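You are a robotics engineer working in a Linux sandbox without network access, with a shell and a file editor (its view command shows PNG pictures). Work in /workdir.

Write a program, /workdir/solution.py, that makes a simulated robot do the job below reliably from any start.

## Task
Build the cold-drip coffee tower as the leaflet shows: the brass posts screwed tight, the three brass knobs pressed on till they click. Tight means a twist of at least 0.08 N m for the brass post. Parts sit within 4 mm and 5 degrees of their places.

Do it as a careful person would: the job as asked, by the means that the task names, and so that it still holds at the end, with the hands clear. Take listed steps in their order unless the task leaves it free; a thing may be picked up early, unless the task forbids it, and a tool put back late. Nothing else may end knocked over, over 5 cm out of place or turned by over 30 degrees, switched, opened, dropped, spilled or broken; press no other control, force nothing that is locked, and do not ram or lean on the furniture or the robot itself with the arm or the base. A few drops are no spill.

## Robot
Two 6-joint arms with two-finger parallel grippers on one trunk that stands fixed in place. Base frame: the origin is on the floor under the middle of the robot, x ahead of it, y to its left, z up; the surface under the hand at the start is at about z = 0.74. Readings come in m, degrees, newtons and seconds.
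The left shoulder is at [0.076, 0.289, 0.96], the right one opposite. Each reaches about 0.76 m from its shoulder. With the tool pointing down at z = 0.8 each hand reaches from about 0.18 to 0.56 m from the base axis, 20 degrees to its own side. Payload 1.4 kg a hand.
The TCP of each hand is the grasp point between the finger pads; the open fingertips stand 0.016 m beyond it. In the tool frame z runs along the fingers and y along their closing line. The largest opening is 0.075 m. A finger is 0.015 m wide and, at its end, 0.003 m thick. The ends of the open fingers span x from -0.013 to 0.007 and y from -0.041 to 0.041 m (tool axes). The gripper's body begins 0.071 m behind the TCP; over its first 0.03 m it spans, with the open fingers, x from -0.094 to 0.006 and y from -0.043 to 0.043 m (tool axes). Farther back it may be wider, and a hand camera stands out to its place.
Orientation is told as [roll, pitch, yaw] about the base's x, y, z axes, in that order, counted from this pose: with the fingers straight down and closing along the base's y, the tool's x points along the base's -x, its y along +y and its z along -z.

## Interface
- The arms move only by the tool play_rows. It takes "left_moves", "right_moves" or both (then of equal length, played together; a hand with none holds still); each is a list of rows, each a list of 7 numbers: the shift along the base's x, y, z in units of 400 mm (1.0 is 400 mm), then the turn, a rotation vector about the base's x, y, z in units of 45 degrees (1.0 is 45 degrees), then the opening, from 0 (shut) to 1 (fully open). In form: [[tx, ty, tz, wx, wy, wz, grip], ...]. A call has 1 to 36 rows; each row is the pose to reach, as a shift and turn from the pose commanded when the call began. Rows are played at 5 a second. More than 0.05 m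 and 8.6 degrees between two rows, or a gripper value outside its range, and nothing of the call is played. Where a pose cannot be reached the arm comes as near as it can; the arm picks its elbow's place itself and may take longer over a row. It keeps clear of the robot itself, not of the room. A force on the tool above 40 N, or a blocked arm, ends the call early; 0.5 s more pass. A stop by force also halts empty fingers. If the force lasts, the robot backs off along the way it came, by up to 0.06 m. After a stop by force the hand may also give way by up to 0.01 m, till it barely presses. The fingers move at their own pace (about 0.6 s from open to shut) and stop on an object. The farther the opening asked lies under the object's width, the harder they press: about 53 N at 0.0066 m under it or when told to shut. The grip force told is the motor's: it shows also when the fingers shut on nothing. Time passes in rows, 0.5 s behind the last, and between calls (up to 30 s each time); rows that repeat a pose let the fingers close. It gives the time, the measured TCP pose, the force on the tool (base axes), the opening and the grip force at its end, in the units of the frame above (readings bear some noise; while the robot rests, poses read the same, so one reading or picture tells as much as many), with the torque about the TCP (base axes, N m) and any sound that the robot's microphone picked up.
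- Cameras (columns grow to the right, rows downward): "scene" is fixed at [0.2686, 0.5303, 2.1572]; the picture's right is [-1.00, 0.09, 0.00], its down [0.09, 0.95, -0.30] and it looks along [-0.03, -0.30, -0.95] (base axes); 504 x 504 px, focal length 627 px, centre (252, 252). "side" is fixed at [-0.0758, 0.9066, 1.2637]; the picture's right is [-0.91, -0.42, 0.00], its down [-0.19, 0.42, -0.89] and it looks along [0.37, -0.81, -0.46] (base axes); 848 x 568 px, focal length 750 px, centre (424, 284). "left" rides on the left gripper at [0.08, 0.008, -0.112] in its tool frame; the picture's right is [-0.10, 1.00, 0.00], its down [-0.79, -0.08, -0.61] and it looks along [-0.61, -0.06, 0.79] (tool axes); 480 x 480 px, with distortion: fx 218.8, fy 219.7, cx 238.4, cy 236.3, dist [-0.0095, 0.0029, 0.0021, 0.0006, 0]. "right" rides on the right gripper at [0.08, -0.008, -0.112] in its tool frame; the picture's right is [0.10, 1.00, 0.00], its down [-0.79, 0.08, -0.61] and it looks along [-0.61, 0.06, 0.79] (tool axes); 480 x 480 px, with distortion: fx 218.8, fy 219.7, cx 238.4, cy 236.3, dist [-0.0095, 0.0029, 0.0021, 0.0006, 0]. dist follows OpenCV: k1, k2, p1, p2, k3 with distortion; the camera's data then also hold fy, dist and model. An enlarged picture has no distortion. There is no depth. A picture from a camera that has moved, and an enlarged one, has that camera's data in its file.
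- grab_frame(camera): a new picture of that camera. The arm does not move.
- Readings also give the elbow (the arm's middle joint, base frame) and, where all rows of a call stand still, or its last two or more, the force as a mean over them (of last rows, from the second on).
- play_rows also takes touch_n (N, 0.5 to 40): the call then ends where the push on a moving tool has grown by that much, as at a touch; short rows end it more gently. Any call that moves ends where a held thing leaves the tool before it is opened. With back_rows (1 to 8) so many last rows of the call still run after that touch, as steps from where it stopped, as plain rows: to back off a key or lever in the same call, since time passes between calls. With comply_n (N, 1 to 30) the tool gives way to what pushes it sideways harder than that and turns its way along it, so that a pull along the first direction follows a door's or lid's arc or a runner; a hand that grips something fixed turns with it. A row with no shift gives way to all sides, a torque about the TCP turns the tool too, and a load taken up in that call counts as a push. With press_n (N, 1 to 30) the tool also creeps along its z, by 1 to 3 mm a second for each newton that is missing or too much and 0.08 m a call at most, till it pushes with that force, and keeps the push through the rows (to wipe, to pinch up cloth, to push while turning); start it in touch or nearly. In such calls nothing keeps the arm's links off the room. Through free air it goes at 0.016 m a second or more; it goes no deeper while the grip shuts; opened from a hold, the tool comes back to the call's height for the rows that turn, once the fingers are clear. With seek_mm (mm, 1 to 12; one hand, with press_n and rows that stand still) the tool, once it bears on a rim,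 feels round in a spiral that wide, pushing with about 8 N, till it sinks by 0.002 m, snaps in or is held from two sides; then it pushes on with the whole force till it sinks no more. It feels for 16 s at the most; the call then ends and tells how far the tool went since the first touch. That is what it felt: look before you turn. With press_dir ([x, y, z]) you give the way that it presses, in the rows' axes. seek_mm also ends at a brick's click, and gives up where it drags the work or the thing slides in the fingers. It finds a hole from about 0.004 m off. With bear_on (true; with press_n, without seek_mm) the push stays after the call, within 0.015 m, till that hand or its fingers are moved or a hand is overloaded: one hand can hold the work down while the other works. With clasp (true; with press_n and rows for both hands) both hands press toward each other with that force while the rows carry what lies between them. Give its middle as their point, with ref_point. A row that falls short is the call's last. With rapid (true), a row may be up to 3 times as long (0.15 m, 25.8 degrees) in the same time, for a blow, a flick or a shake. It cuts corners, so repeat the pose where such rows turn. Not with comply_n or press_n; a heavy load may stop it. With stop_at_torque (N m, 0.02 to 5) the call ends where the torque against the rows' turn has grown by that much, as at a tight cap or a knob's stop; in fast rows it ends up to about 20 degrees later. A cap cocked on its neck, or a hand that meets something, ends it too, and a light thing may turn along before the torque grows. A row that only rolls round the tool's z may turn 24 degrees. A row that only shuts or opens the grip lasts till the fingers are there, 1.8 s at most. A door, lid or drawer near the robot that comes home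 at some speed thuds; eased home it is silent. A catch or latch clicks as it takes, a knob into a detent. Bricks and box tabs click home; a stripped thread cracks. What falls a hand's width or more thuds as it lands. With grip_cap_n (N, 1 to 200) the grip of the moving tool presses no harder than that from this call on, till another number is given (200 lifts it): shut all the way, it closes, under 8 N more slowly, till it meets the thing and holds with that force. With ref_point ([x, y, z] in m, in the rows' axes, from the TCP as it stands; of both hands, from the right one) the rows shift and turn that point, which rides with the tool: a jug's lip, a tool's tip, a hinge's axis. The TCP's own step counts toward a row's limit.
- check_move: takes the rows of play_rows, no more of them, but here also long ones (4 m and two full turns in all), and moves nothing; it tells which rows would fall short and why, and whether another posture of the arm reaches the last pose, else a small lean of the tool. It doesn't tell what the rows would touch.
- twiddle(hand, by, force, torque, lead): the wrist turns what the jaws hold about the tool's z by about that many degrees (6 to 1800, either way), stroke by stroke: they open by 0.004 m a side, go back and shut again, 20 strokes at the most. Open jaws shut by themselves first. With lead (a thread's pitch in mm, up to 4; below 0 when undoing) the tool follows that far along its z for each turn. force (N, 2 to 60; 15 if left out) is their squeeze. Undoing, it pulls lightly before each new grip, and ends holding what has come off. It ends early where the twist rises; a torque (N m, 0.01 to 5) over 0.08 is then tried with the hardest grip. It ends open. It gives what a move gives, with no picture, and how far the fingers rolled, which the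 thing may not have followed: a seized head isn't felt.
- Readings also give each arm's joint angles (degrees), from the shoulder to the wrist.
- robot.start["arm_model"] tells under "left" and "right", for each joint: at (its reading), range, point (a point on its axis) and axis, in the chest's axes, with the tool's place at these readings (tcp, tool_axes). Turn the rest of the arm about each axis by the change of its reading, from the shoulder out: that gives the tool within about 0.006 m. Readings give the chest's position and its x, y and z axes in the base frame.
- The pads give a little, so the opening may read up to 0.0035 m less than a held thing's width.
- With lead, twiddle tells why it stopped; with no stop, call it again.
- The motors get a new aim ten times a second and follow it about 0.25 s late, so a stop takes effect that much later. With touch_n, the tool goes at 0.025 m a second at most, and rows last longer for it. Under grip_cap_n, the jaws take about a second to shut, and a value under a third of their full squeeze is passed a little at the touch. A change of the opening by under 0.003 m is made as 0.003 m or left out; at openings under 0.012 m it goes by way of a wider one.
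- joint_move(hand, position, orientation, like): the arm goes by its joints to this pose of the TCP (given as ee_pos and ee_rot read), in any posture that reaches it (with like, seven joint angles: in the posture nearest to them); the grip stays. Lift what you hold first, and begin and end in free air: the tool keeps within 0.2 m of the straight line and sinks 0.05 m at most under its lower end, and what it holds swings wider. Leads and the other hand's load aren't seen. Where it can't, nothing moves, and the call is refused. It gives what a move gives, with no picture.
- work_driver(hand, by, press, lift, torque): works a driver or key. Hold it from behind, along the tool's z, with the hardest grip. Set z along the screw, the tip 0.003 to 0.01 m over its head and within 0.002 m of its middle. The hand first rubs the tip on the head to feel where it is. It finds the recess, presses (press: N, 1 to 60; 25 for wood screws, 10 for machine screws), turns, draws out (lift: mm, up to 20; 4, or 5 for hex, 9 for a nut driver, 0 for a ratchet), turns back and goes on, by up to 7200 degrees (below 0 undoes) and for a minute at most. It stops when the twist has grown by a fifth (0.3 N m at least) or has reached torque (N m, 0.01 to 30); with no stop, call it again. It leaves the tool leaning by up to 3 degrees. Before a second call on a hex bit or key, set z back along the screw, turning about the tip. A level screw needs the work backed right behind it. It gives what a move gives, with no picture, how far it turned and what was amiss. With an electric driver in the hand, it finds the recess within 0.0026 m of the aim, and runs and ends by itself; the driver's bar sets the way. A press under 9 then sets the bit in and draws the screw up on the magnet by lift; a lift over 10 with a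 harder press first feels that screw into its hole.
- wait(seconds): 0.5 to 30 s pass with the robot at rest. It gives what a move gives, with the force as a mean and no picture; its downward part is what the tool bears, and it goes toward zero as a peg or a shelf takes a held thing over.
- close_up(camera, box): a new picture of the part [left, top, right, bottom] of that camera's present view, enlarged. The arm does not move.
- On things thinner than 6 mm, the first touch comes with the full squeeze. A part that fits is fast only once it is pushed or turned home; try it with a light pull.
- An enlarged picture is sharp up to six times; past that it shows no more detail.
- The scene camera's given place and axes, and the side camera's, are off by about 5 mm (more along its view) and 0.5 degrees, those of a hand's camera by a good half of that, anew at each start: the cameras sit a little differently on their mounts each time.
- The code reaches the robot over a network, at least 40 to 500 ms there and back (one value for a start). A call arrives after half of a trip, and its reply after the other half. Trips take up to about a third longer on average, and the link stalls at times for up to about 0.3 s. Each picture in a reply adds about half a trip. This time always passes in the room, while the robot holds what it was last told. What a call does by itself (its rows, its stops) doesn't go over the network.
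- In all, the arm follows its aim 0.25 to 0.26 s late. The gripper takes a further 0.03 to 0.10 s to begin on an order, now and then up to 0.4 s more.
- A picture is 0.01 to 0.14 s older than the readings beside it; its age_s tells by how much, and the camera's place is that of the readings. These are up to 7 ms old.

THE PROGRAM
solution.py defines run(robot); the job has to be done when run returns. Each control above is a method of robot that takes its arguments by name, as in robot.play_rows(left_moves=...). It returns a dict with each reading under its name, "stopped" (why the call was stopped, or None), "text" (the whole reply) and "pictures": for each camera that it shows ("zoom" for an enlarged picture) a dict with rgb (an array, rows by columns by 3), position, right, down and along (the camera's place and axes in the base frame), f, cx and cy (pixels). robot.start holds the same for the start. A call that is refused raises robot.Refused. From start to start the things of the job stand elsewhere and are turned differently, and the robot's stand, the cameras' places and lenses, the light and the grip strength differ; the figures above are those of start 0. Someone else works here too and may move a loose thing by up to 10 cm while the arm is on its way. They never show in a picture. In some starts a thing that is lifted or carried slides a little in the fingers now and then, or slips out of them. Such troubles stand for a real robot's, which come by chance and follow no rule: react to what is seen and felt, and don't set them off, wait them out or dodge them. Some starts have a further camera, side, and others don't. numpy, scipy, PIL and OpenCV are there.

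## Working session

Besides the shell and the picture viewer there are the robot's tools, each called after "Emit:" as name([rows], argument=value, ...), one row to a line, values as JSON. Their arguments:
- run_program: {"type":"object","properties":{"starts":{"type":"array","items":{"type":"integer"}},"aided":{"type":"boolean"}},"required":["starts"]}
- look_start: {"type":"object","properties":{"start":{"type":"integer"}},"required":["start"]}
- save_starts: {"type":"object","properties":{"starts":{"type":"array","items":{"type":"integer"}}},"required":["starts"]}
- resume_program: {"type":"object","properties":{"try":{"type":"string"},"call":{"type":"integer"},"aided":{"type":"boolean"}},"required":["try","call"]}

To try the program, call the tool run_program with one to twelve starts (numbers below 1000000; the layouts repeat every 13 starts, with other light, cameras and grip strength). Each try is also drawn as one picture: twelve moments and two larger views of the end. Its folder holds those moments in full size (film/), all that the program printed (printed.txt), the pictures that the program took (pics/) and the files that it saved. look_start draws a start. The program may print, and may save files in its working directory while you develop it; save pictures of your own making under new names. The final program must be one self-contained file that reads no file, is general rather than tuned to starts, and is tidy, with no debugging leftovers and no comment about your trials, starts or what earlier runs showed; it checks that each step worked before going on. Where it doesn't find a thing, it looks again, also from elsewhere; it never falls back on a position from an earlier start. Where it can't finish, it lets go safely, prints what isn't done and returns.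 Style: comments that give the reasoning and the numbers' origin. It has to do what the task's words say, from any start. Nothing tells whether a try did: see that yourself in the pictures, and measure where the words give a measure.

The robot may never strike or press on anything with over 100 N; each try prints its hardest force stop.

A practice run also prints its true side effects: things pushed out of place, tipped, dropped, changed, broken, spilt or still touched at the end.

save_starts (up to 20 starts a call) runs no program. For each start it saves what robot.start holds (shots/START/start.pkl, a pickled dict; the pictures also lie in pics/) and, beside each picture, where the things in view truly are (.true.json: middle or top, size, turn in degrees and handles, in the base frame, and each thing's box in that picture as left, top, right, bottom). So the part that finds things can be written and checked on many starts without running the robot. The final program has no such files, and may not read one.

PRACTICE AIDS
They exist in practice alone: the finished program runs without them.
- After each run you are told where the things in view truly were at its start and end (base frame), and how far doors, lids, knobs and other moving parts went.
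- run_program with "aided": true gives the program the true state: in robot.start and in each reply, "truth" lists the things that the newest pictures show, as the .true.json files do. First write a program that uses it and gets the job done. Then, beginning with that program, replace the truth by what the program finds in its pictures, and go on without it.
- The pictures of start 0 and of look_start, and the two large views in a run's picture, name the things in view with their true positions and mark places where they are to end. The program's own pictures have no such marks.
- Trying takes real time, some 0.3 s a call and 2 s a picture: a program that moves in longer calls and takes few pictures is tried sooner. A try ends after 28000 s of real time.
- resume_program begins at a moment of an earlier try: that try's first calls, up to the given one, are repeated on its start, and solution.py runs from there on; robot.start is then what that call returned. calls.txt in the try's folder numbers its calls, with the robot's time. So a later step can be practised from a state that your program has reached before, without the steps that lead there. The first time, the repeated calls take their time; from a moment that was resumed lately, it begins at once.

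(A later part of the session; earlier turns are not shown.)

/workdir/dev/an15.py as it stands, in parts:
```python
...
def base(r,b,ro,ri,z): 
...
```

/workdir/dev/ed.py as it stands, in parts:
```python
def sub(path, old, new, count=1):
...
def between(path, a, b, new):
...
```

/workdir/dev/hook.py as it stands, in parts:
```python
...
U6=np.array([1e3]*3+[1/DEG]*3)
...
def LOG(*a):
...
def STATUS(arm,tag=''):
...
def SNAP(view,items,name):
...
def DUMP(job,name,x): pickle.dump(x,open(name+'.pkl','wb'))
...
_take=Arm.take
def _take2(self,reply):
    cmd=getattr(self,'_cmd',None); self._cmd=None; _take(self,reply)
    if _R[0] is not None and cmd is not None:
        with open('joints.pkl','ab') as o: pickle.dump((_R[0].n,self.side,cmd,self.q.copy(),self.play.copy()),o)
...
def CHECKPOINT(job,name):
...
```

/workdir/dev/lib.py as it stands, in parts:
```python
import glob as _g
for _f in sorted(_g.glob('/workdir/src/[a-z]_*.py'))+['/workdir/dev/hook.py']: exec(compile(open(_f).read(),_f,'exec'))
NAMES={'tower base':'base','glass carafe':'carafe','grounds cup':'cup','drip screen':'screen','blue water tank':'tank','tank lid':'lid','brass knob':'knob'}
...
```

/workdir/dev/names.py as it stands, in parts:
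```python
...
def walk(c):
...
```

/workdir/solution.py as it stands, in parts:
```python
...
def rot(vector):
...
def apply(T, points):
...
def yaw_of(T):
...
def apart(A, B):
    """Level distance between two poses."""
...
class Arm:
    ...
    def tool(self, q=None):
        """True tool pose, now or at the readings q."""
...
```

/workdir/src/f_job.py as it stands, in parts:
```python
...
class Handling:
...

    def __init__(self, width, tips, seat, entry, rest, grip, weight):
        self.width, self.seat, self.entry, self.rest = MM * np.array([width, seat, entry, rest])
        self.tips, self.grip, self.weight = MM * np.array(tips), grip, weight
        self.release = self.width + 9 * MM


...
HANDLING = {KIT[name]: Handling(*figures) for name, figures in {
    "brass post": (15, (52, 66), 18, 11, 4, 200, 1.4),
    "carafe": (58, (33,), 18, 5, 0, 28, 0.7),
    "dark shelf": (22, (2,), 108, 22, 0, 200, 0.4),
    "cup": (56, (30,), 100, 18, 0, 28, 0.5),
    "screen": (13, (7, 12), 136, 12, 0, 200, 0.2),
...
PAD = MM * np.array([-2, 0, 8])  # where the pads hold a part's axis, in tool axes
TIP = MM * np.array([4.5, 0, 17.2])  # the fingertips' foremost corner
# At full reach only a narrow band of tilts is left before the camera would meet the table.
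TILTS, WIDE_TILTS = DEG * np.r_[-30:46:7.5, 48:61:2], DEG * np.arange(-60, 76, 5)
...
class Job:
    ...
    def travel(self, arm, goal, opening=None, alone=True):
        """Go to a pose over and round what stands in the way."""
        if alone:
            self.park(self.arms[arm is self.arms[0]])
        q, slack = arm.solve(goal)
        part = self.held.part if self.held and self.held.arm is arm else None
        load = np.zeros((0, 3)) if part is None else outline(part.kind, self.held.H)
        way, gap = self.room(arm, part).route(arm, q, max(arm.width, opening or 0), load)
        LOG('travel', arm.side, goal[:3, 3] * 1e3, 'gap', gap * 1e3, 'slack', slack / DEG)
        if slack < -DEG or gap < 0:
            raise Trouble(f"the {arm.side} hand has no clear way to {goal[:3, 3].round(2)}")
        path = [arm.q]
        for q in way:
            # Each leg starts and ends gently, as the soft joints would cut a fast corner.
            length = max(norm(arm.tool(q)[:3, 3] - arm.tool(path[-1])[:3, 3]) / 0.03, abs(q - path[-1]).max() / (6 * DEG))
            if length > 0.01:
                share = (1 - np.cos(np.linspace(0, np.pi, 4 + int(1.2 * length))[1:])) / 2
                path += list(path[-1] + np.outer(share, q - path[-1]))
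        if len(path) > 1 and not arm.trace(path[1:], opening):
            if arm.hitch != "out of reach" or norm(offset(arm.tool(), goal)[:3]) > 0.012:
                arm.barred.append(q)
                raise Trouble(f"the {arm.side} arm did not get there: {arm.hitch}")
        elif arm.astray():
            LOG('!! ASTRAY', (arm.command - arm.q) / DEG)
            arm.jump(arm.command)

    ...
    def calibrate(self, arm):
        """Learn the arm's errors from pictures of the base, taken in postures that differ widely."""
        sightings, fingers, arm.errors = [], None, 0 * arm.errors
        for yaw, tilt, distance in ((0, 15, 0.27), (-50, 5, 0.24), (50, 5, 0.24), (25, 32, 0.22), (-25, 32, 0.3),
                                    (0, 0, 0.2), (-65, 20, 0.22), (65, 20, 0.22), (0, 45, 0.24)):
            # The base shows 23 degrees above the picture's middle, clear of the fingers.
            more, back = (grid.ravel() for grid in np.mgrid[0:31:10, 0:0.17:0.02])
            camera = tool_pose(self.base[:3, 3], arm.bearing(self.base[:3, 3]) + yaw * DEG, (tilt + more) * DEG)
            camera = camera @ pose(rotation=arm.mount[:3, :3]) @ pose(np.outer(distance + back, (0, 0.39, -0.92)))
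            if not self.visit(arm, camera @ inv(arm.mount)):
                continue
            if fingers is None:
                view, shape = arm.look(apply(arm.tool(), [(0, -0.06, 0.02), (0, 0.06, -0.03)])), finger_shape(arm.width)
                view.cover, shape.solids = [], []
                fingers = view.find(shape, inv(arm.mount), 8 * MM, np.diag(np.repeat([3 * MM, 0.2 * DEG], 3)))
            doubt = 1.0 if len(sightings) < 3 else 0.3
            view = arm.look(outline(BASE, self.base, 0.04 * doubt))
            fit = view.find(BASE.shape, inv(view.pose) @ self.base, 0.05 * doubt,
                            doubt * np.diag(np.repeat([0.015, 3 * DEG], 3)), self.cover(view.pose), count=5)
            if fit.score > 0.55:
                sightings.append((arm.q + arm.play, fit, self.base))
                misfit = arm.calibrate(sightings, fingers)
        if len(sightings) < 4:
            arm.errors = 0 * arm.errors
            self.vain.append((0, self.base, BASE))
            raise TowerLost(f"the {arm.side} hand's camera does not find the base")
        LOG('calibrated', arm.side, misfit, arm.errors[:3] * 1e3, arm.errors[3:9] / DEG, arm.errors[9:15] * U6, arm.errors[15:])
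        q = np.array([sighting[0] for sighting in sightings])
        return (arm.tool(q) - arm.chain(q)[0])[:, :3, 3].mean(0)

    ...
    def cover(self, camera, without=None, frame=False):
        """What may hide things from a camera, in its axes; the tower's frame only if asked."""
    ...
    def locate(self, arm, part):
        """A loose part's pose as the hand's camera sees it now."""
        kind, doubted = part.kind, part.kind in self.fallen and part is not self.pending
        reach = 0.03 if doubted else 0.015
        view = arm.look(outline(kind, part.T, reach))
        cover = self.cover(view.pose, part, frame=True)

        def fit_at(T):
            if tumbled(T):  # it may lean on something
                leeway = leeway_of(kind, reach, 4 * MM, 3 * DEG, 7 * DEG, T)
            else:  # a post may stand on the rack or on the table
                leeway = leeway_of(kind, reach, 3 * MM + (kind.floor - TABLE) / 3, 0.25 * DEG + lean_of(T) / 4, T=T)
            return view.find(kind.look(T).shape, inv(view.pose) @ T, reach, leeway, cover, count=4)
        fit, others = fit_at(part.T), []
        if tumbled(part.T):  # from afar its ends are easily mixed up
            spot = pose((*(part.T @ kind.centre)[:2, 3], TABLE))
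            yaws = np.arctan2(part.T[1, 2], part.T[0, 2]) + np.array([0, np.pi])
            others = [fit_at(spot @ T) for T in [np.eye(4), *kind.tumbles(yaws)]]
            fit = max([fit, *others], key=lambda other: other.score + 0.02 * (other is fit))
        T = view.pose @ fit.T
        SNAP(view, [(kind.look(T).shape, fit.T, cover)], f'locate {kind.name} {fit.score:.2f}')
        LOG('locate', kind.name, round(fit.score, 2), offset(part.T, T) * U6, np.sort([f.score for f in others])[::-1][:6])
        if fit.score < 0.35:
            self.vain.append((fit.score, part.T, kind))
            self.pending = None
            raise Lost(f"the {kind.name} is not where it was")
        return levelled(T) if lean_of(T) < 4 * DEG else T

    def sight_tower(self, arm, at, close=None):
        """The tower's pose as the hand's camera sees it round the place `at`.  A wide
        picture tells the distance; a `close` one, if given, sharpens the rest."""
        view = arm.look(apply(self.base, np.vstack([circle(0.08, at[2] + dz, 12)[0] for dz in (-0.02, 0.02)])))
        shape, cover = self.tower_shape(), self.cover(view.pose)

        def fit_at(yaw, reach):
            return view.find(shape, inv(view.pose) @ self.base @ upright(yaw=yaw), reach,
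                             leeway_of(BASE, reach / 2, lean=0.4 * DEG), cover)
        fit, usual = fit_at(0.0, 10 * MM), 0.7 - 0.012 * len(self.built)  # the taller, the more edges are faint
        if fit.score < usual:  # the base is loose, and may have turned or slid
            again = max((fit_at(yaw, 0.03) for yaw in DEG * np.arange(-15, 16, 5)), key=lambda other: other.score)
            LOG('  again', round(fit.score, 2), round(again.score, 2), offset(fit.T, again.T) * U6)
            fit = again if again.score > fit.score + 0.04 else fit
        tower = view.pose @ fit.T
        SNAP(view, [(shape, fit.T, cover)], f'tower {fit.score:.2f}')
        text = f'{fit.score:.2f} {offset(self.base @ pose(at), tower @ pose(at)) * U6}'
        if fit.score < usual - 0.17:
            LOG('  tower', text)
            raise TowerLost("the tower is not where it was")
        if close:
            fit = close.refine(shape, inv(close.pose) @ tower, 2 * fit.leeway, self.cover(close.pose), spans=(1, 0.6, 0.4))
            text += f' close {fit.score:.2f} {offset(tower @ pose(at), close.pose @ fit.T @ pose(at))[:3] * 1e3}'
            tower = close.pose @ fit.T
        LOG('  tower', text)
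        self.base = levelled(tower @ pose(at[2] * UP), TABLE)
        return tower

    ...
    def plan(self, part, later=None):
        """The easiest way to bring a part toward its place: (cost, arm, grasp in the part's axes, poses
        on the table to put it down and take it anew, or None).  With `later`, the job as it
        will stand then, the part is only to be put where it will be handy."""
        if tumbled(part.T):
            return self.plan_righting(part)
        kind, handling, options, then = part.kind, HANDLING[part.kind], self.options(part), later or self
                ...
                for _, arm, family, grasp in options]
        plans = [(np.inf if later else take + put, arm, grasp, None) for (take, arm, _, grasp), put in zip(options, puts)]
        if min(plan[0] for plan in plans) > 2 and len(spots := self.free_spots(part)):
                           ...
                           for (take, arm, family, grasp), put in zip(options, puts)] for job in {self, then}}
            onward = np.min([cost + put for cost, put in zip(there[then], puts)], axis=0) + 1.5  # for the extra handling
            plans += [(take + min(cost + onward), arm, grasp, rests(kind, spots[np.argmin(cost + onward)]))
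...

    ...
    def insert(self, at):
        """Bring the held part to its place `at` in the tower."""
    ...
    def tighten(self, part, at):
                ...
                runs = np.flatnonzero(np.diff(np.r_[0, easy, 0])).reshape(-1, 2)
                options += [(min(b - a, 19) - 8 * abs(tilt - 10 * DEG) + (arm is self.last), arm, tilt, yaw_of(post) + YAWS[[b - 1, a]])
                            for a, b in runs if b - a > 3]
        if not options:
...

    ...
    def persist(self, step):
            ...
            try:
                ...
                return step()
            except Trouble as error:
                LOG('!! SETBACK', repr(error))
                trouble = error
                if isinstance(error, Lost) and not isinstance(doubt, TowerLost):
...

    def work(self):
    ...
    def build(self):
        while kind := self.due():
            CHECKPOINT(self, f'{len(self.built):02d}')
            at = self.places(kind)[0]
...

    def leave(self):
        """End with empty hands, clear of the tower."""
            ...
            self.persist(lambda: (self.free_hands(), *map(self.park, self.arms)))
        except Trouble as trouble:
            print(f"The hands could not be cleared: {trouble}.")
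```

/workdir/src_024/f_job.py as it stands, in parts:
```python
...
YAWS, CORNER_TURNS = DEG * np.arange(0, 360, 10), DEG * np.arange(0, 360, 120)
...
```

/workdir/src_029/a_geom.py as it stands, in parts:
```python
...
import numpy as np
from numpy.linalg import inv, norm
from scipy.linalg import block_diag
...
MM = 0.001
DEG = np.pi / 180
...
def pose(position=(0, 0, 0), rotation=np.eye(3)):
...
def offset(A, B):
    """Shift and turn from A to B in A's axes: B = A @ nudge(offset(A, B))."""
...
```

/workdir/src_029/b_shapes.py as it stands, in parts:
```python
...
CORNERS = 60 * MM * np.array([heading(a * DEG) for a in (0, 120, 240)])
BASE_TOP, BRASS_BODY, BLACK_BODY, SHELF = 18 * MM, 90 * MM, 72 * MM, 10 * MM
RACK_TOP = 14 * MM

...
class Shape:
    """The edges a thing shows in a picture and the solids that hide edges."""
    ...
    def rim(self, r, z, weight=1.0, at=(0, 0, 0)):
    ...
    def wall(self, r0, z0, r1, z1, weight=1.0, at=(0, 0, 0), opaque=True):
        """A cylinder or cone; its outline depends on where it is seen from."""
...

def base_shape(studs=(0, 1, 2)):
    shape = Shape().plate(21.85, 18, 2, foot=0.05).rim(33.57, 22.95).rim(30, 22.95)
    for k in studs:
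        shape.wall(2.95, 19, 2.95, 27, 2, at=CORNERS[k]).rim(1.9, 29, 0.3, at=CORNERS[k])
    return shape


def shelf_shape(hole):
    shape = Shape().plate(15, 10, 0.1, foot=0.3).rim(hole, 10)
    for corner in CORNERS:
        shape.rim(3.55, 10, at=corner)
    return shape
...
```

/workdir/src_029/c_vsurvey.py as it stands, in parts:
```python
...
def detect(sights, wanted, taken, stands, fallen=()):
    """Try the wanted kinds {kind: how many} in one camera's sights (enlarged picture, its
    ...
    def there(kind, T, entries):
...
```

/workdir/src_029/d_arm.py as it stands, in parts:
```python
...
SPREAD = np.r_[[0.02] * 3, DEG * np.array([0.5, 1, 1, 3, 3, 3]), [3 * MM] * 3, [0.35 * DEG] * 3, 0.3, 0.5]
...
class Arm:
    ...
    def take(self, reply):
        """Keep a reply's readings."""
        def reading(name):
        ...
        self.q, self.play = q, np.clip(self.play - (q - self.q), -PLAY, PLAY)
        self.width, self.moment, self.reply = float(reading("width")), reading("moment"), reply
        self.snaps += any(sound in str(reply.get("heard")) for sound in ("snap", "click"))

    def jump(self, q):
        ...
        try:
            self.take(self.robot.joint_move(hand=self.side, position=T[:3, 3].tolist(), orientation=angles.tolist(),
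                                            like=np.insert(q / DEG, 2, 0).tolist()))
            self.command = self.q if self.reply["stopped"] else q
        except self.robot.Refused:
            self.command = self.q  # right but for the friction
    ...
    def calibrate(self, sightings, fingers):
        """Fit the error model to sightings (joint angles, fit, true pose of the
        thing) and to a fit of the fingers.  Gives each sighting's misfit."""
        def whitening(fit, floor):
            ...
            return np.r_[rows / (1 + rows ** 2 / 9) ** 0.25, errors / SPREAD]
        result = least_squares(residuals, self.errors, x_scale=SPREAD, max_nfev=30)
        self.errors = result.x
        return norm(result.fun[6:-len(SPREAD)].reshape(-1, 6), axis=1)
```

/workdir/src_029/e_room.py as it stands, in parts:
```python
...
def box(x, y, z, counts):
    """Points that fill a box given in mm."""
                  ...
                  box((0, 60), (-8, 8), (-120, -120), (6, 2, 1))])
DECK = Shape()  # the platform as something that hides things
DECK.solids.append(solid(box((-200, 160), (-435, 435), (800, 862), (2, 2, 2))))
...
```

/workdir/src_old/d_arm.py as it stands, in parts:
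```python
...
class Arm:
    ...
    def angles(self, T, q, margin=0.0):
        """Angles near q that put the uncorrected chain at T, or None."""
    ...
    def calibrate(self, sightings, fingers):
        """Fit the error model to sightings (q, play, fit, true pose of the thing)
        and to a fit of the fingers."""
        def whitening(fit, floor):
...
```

```bash
cd /workdir; cat src/c_vsurvey.py; cat dev/names.py
```

```text
# -------------------------------------------------------------------- search

PATCH, STEP = 0.16, 2 * MM  # the table is searched patch by patch, in such steps
PATCHES = np.array([(x, y, TABLE) for x in 0.22 + PATCH * np.arange(4) for y in PATCH * np.arange(-3.5, 4)])


def tints(rgb, reference=(0, 0, 0)):
    """Brightness, red over green and green over blue, as logarithms."""
    r, g, b = np.moveaxis(np.log(rgb + np.float32(10)), -1, 0)
    return np.stack([g, r - g, g - b], -1) - np.float32(reference)


def likeness(tint, colour):
    middle, spread = np.float32(colour)
    return np.exp(-0.5 * (((tint - middle) / spread) ** 2).sum(-1))


def table_tint(views):
    """The usual tint of wood in the middle of the table."""
    grid = np.mgrid[0.25:0.55:0.01, -0.35:0.35:0.01, TABLE:1].reshape(3, -1).T
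    samples = []
    for view in views:
        points = apply(inv(view.pose), grid)
        samples.append(tints(view.colours(view.pixels(points)[None])[0])[view.uncovered(points)])
    samples = np.vstack(samples)
    wood = samples[(samples[:, 1] > 0.05) & (samples[:, 2] > 0.08)]
    return np.median(wood, axis=0) if len(wood) else np.zeros(3)


def surroundings(kind, T):
    """Points of the table round a part."""
    x, y, _ = (T @ kind.centre)[:3, 3]
    return circle(kind.extent(T) + 15 * MM, TABLE if tumbled(T) else T[2, 3], 16)[0] + (x, y, 0)


def leeway_of(kind, reach, height=2 * MM, lean=0.25 * DEG, turn=3 * DEG, T=np.eye(4)):
    """How far a part may be from T, where it is expected; a turn counts only if it shows."""
    spreads = [reach, reach, height, lean, lean, turn if kind.period or abs(T[2, 2]) < 0.9 else 1e-4]
    return block_diag(T[:3, :3].T, T[:3, :3].T) * spreads


def hints(view, kind, T, match, bare):
    """Likely places (vote, pose) of a kind in the patch round T.  Each edge and
    colour probe maps the patch into the picture by a homography."""
    count = int(PATCH / STEP) + 5
    world = inv(view.pose)
    lens = np.r_[np.c_[np.diag(view.focal), view.centre], [UP]]
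    corner = -STEP * (count // 2) * np.array([1, 1, 0])

    def seen(image, point):
        H = lens @ np.c_[STEP * world[:3, :2], apply(world, corner + point)]
        return cv2.warpPerspective(image, H, (count, count), flags=cv2.INTER_LINEAR | cv2.WARP_INVERSE_MAP)

    colour, around = (np.mean([seen(image, p) for p in probes], axis=0)
                      for image, probes in ((match, apply(T, kind.probes)), (bare, surroundings(kind, T))))
    votes = colour * np.minimum(around / 0.3, 1)
    if votes.max() < 0.03:
        return []
    shape, eye = kind.shape, apply(inv(T), view.pose[:3, 3])
    points, tangents, weights = shape.edges(eye)
    # Of a plate only the round middle counts here: its turn is not known yet.
    keep = ~hidden(points, eye, shape.solids, -0.3 * MM) & (np.hypot(*points.T[:2]) < 36 * MM)
    keep = np.flatnonzero(keep)[::1 + keep.sum() // 70]
    u, ahead = (view.pixels(apply(world @ T, (points + step * tangents)[keep])) for step in (0, 1e-4))
    strengths = view.strengths(max(2, round(1.5 * MM * view.focal[0] / norm(view.pose[:3, 3] - T[:3, 3]))))
    edge = sum(w * seen(strengths[k], p) for p, w, k in
               zip(apply(T, points[keep]), weights[keep], sectors((ahead - u)[:, ::-1] * (-1, 1))))
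    votes = (votes * edge / weights[keep].sum()).astype(np.float32)
    rows, columns = np.nonzero((votes == cv2.dilate(votes, np.ones((13, 13)))) & (votes > 0.03))
    return [(votes[r, c], pose(corner + STEP * np.array([c, r, 0])) @ T) for r, c in zip(rows, columns)]


def examine(view, kind, T, table):
    """Fit a kind at a hint: (merit, true pose)."""
    turns = np.arange(0, kind.period + DEG, 6 * DEG)
    leeway = leeway_of(kind, 4 * MM, turn=5 * DEG, T=T)
    starts = [inv(view.pose) @ T @ upright(yaw=turn) for turn in turns]
    rough = max((view.refine(kind.shape, S, leeway, spans=(3,)) for S in starts), key=lambda fit: fit.score)
    fit = view.refine(kind.shape, rough.T, leeway)
    found = view.pose @ fit.T
    own, round_it = (tints(view.colours(view.pixels(apply(inv(view.pose), probes))[None])[0], table)
                     for probes in (apply(found, kind.probes), surroundings(kind, T)))
    usual = 0.25 if kind.colour is LEATHER else 0.55  # half of the carafe's collar is seen through glass
    colour, around = likeness(own, kind.colour).mean() / usual, likeness(round_it, BARE).mean() / 0.3
    rest = pose(rotation=T[:3, :3])
    return fit.score * min(colour, 1) * min(around, 1), levelled(found @ inv(rest), T[2, 3]) @ rest


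def vacant(view, kind, T, taken):
    """Whether a part at T would be clear of those `taken` (kind, pose), on the table and in the picture."""
    share, gap = (0.6, 0) if tumbled(T) else (0.7, 0.012)  # a part that rolls comes to rest against another
    if any(apart(T @ kind.centre, at @ other.centre) < share * (kind.radius + other.radius) + gap for other, at in taken):
        return False
    cover = [(other.bulk, inv(view.pose) @ at) for other, at in taken]
    return view.uncovered(apply(inv(view.pose) @ T, kind.look(T).probes), cover).mean() > 0.4


def choose(trials, wanted, taken, least):
    """The best trials that do not contradict each other, as (kind, pose)."""
    found = []
    for merit, T, kind, view in sorted(trials, key=lambda trial: -trial[0]):
        lacking = wanted[kind] - sum(other is kind for other, _ in found)
        if merit > least and lacking and vacant(view, kind, T, taken + found):
            found.append((kind, T))
    return found


def near(kind, A, B):
    """Whether two poses are much the same."""
    return apart(A @ kind.centre, B @ kind.centre) < 0.015 and A[:3, 2] @ B[:3, 2] > 0.9


def detect(sights, wanted, taken, stands, fallen=()):
    """Try the wanted kinds {kind: how many} in one camera's sights (enlarged picture, its
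    patches), those `fallen` also in all other poses.  Gives trials: (merit, pose, kind, picture)."""
    table, trials = table_tint([view for view, _ in sights]), []
    places = {(kind, down): [] for down in (False, True) for kind in wanted if kind in fallen or not down}
    for view, patches in sights:
        tint = tints(view.rgb, table)
        bare = likeness(tint, BARE)
        for (kind, down), found in places.items():
            look = kind.side if down else kind
            match = likeness(tint, look.colour)
            for patch, rest in product(patches, kind.tumbles(YAWS) if down else [pose((kind.floor - TABLE) * UP)]):
                found += [(vote, T, view) for vote, T in hints(view, look, pose(patch) @ rest, match, bare)
                          if stands[cell(apply(T, kind.hull))].max() < TABLE + 0.06]  # the leaflets show parts, too
        view.known_strengths.clear()  # they take much memory
    for (kind, down), found in places.items():
        sure, best = taken + choose(trials, wanted, taken, 0.58), []
        for _, T, view in sorted(found, key=lambda place: -place[0])[:600 if down else 80]:
            if len(best) == (16 if down else 2 + 3 * wanted[kind]):
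                break
            if sum(near(kind, T, other) for other, _ in best) < 3 and vacant(view, kind, T, sure):
                best.append((T, view))
        trials += [(*examine(view, kind.look(T), T, table), kind, view) for T, view in best]
    return trials


def weigh(cameras, wanted, taken, stands, fallen, vain):
    """All cameras' trials.  A place gains by what other cameras saw there, and loses by
    each `vain` visit to it.  The hands, which see more nearly, count more than the scene camera."""
    lists = [[(merit * (1 if view.cover else 0.8), T, kind, view)
              for merit, T, kind, view in detect(sights, wanted, taken, stands, fallen)] for sights in cameras if sights]

    def there(kind, T, entries):
        return [entry for entry in entries if entry[2] is kind and near(kind, entry[1], T)]
    return [((merit + 0.4 * sum(max([t[0] for t in there(kind, T, others)], default=0)
                                for others in lists if others is not own)) * 0.6 ** len(there(kind, T, vain)),
             T, kind, view) for own in lists for merit, T, kind, view in own]
import dis,builtins,types,sys,ast
sys.path.insert(0,'/workdir'); import solution
src=open('/workdir/solution.py').read(); top=compile(src,'s','exec')
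def walk(c):
    for i in dis.get_instructions(c):
        if i.opname=='LOAD_GLOBAL' and not hasattr(solution,i.argval) and not hasattr(builtins,i.argval): print('undefined',i.argval,c.co_name)
    for k in c.co_consts:
        if isinstance(k,types.CodeType): walk(k)
walk(top)
t=ast.parse(src)
defined={n.name for n in ast.walk(t) if isinstance(n,ast.FunctionDef)}|{n.attr for n in ast.walk(t) if isinstance(n,ast.Attribute) and isinstance(n.ctx,ast.Store)}
for n in ast.walk(t):
    if isinstance(n,ast.Attribute) and isinstance(n.value,ast.Name) and n.value.id in('self','arm','hold','view','fit','part','kind','handling','room') and n.attr not in defined and not n.attr.startswith('__'): print('attr?',n.value.id,n.attr,n.lineno)
```

```bash
cd /workdir; python3 - <<'E'
exec(open('dev/ed.py').read())
sub('f_job.py','TIP = MM * np.array([4.5, 0, 17.2])  # the fingertips\' foremost corner\n','')
sub('f_job.py','''                misfit = arm.calibrate(sightings, fingers)''','''                arm.calibrate(sightings, fingers)''')
sub('f_job.py',"arm.side, misfit, arm.errors[:3]","arm.side, arm.errors[:3]")
sub('d_arm.py',''' and to a fit of the fingers.  Gives each sighting's misfit."""''',''' and to a fit of the fingers."""''')
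sub('d_arm.py','''        result = least_squares(residuals, self.errors, x_scale=SPREAD, max_nfev=30)
        self.errors = result.x
        return norm(result.fun[6:-len(SPREAD)].reshape(-1, 6), axis=1)
''','''        self.errors = least_squares(residuals, self.errors, x_scale=SPREAD, max_nfev=30).x
''')
sub('d_arm.py','''        self.width, self.moment, self.reply = float(reading("width")), reading("moment"), reply
''','''        self.width, self.moment = float(reading("width")), reading("moment")
''')
sub('d_arm.py','''            self.take(self.robot.joint_move(hand=self.side, position=T[:3, 3].tolist(), orientation=angles.tolist(),
                                            like=np.insert(q / DEG, 2, 0).tolist()))
            self.command = self.q if self.reply["stopped"] else q
''','''            reply = self.robot.joint_move(hand=self.side, position=T[:3, 3].tolist(), orientation=angles.tolist(),
                                          like=np.insert(q / DEG, 2, 0).tolist())
            self.take(reply)
            self.command = self.q if reply["stopped"] else q
''')
sub('/workdir/dev/hook.py',"self._cmd=None; _take(self,reply)","self._cmd=None; self.reply=reply; _take(self,reply)")
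sub('f_job.py',"        fit, others = fit_at(part.T), []\n","        fit = fit_at(part.T)\n")
sub('f_job.py',"offset(part.T, T) * U6, np.sort([f.score for f in others])[::-1][:6])","offset(part.T, T) * U6)")
sub('f_job.py','''        text = f'{fit.score:.2f} {offset(self.base @ pose(at), tower @ pose(at)) * U6}'
        if fit.score < usual - 0.17:
            LOG('  tower', text)
''','''        LOG(f'  tower {fit.score:.2f} {offset(self.base @ pose(at), tower @ pose(at)) * U6}')
        if fit.score < usual - 0.17:
''')
sub('f_job.py','''            text += f' close {fit.score:.2f} {offset(tower @ pose(at), close.pose @ fit.T @ pose(at))[:3] * 1e3}'
            tower = close.pose @ fit.T
        LOG('  tower', text)
''','''            LOG(f'   close {fit.score:.2f} {offset(tower @ pose(at), close.pose @ fit.T @ pose(at))[:3] * 1e3}')
            tower = close.pose @ fit.T
''')
sub('f_job.py','''            except Trouble as error:
                LOG('!! SETBACK', repr(error))
''','''            except (Trouble, self.robot.Refused, LinAlgError) as error:
                LOG('!! SETBACK', repr(error))
                print(f"Setback: {error}.")
''')
sub('a_geom.py','from numpy.linalg import inv, norm','from numpy.linalg import LinAlgError, inv, norm')
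sub('f_job.py','''        except Trouble as trouble:
            print(f"The hands could not be cleared: {trouble}.")
''','''        except Exception as error:
            print(f"The hands could not be cleared: {error}.")


def run(robot):
    job = Job(robot)
    try:
        job.work()
    except Exception as error:  # whatever it was, the hands must still let go
        print(f"Stopped: {error}.")
    job.leave()
    lacking = job.lacking()
    left = ", ".join(f"{lacking[kind]} x {kind.name}" for kind in HANDLING if kind in lacking)
    print(f"Not done: {left}." if left else "The tower is built.")
''')
s=open('src/a_geom.py').read()
open('src/a_geom.py','w').write('''"""Build the cold-drip coffee tower in the leaflet's order.

Every part has a model of its edges, which is fitted to enlarged pictures.  The
arms' readings are off by millimetres and degrees, so each arm is first calibrated
by looking at the tower's base.  A part is then found again from close by, gripped,
seen in the hand together with the tower, lowered gently and inspected in its place.
Brass posts are turned till the twist shows, knobs pressed till the snap is heard.
After a setback the hands are freed, the table is searched anew and the step repeated.
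"""
'''+s)
E
cat > dev/final.py <<'E'
import ast,glob,re
src=''.join(open(f).read() for f in sorted(glob.glob('/workdir/src/[a-f]_*.py')))
HOOKS={'LOG','STATUS','SNAP','DUMP','CHECKPOINT'}
def hook(v):
    if isinstance(v,ast.BoolOp): v=v.values[-1]
    return isinstance(v,ast.Call) and isinstance(v.func,ast.Name) and v.func.id in HOOKS
drop=set()
for n in ast.walk(ast.parse(src)):
    if isinstance(n,ast.Expr) and hook(n.value): drop|=set(range(n.lineno,n.end_lineno+1))
out=''.join(l for k,l in enumerate(src.splitlines(True),1) if k not in drop)
out=re.sub(r'\n+(# -{20,} \w[^\n]*\n)',r'\n\n\n\1',out)
ast.parse(out); assert not re.search(r'\b(LOG|STATUS|SNAP|DUMP|CHECKPOINT|U6)\b',out)
open('/workdir/final.py','w').write(out)
L=out.splitlines(); print(len(L),'lines')
for k,l in enumerate(L,1):
    if len(l)>120: print(k,len(l),l.strip()[:70])
t=ast.parse(out)
# unused names
loads={n.id for n in ast.walk(t) if isinstance(n,ast.Name) and isinstance(n.ctx,ast.Load)}|{n.attr for n in ast.walk(t) if isinstance(n,ast.Attribute) and isinstance(n.ctx,ast.Load)}
for n in ast.walk(t):
    if isinstance(n,(ast.FunctionDef,ast.ClassDef)) and n.name not in loads and n.name not in('run','__init__'): print('unused def',n.name)
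    if isinstance(n,ast.Attribute) and isinstance(n.ctx,ast.Store) and n.attr not in loads: print('unused attr',n.attr)
    if isinstance(n,ast.Name) and isinstance(n.ctx,ast.Store) and n.id not in loads and n.id!='_': print('unused name',n.id)
    if isinstance(n,ast.FunctionDef):
        ld={m.id for m in ast.walk(n) if isinstance(m,ast.Name) and isinstance(m.ctx,ast.Load)}
        for v in {m.id for m in ast.walk(n) if isinstance(m,ast.Name) and isinstance(m.ctx,ast.Store)}|{a.arg for a in n.args.args}:
            if v not in ld and v not in('_','self'): print('unused local',n.name,v)
E
python3 dev/final.py; python3 -c "import final"; python3 -m pyflakes final.py 2>&1 | head
```

```text
2089 lines
647 122 if any(apart(T @ kind.centre, at @ other.centre) < share * (kind.radiu
698 121 for merit, T, kind, view in detect(sights, wanted, taken, stands, fall
1019 121 HAND = np.vstack([box((-94, 8), (-45, 45), (-70, -100), (10, 9, 2)), b
1395 122 length = max(norm(arm.tool(q)[:3, 3] - arm.tool(path[-1])[:3, 3]) / 0.
1578 123 fit = close.refine(shape, inv(close.pose) @ tower, 2 * fit.leeway, sel
1640 122 plans = [(np.inf if later else take + put, arm, grasp, None) for (take
1647 121 onward = np.min([cost + put for cost, put in zip(there[then], puts)], 
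1905 136 options += [(min(b - a, 19) - 8 * abs(tilt - 10 * DEG) + (arm is self.
unused name BASE_TOP
unused name BRASS_BODY
unused name BLACK_BODY
unused name SHELF
python3.13: No module named pyflakes
```

```bash
cd /workdir; python3 - <<'E'
exec(open('dev/ed.py').read())
sub('b_shapes.py','BASE_TOP, BRASS_BODY, BLACK_BODY, SHELF = 18 * MM, 90 * MM, 72 * MM, 10 * MM\n','')
sub('b_shapes.py','def base_shape(studs=(0, 1, 2)):','def base_shape():')
sub('b_shapes.py','''    for k in studs:
        shape.wall(2.95, 19, 2.95, 27, 2, at=CORNERS[k]).rim(1.9, 29, 0.3, at=CORNERS[k])''','''    for corner in CORNERS:
        shape.wall(2.95, 19, 2.95, 27, 2, at=corner).rim(1.9, 29, 0.3, at=corner)''')
sub('c_vsurvey.py','''    if any(apart(T @ kind.centre, at @ other.centre) < share * (kind.radius + other.radius) + gap for other, at in taken):
        return False
''','''    for other, at in taken:
        if apart(T @ kind.centre, at @ other.centre) < share * (kind.radius + other.radius) + gap:
            return False
''')
sub('c_vsurvey.py','''              for merit, T, kind, view in detect(sights, wanted, taken, stands, fallen)] for sights in cameras if sights]''','''              for merit, T, kind, view in detect(sights, wanted, taken, stands, fallen)]
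             for sights in cameras if sights]''')
between('e_room.py','HAND = np.vstack(','DECK = Shape()','''HAND = np.vstack([
    box((-94, 8), (-45, 45), (-70, -100), (10, 9, 2)), box((-74, -14), (-30, 30), (-120, -200), (2, 4, 4)),
    apply(pose((0.088, 0, -0.122), rot((0, -0.65, 0))), box((-14, 14), (-24, 24), (-14, 14), (3, 5, 3))),
    box((0, 60), (-8, 8), (-120, -120), (6, 2, 1))])
''')
sub('f_job.py','''            length = max(norm(arm.tool(q)[:3, 3] - arm.tool(path[-1])[:3, 3]) / 0.03, abs(q - path[-1]).max() / (6 * DEG))
''','''            distance = norm(arm.tool(q)[:3, 3] - arm.tool(path[-1])[:3, 3])
            length = max(distance / 0.03, abs(q - path[-1]).max() / (6 * DEG))  # in rows
''')
sub('f_job.py','''2 * fit.leeway, self.cover(close.pose), spans=(1, 0.6, 0.4))''','''2 * fit.leeway, self.cover(close.pose), (1, 0.6, 0.4))''')
sub('f_job.py','''        plans = [(np.inf if later else take + put, arm, grasp, None) for (take, arm, _, grasp), put in zip(options, puts)]''','''        plans = [(np.inf if later else take + put, arm, grasp, None)
                 for (take, arm, _, grasp), put in zip(options, puts)]''')
sub('f_job.py','''+ 1.5  # for the extra handling''','''+ 1.5  # for the regrasp''')
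sub('f_job.py','''                options += [(min(b - a, 19) - 8 * abs(tilt - 10 * DEG) + (arm is self.last), arm, tilt, yaw_of(post) + YAWS[[b - 1, a]])
                            for a, b in runs if b - a > 3]''','''                # Best are strokes of up to half a turn, a slight tilt, and the arm that is there.
                merit = (arm is self.last) - 8 * abs(tilt - 10 * DEG)
                options += [(min(b - a, 19) + merit, arm, tilt, yaw_of(post) + YAWS[[b - 1, a]])
                            for a, b in runs if b - a > 3]''')
sub('/workdir/dev/main.py',"        job.leave()\n","        job.leave()\n")
E
python3 dev/final.py; ./mk.sh; cp -r src src_030
```

```text
2095 lines
attr? fit any 1109
```

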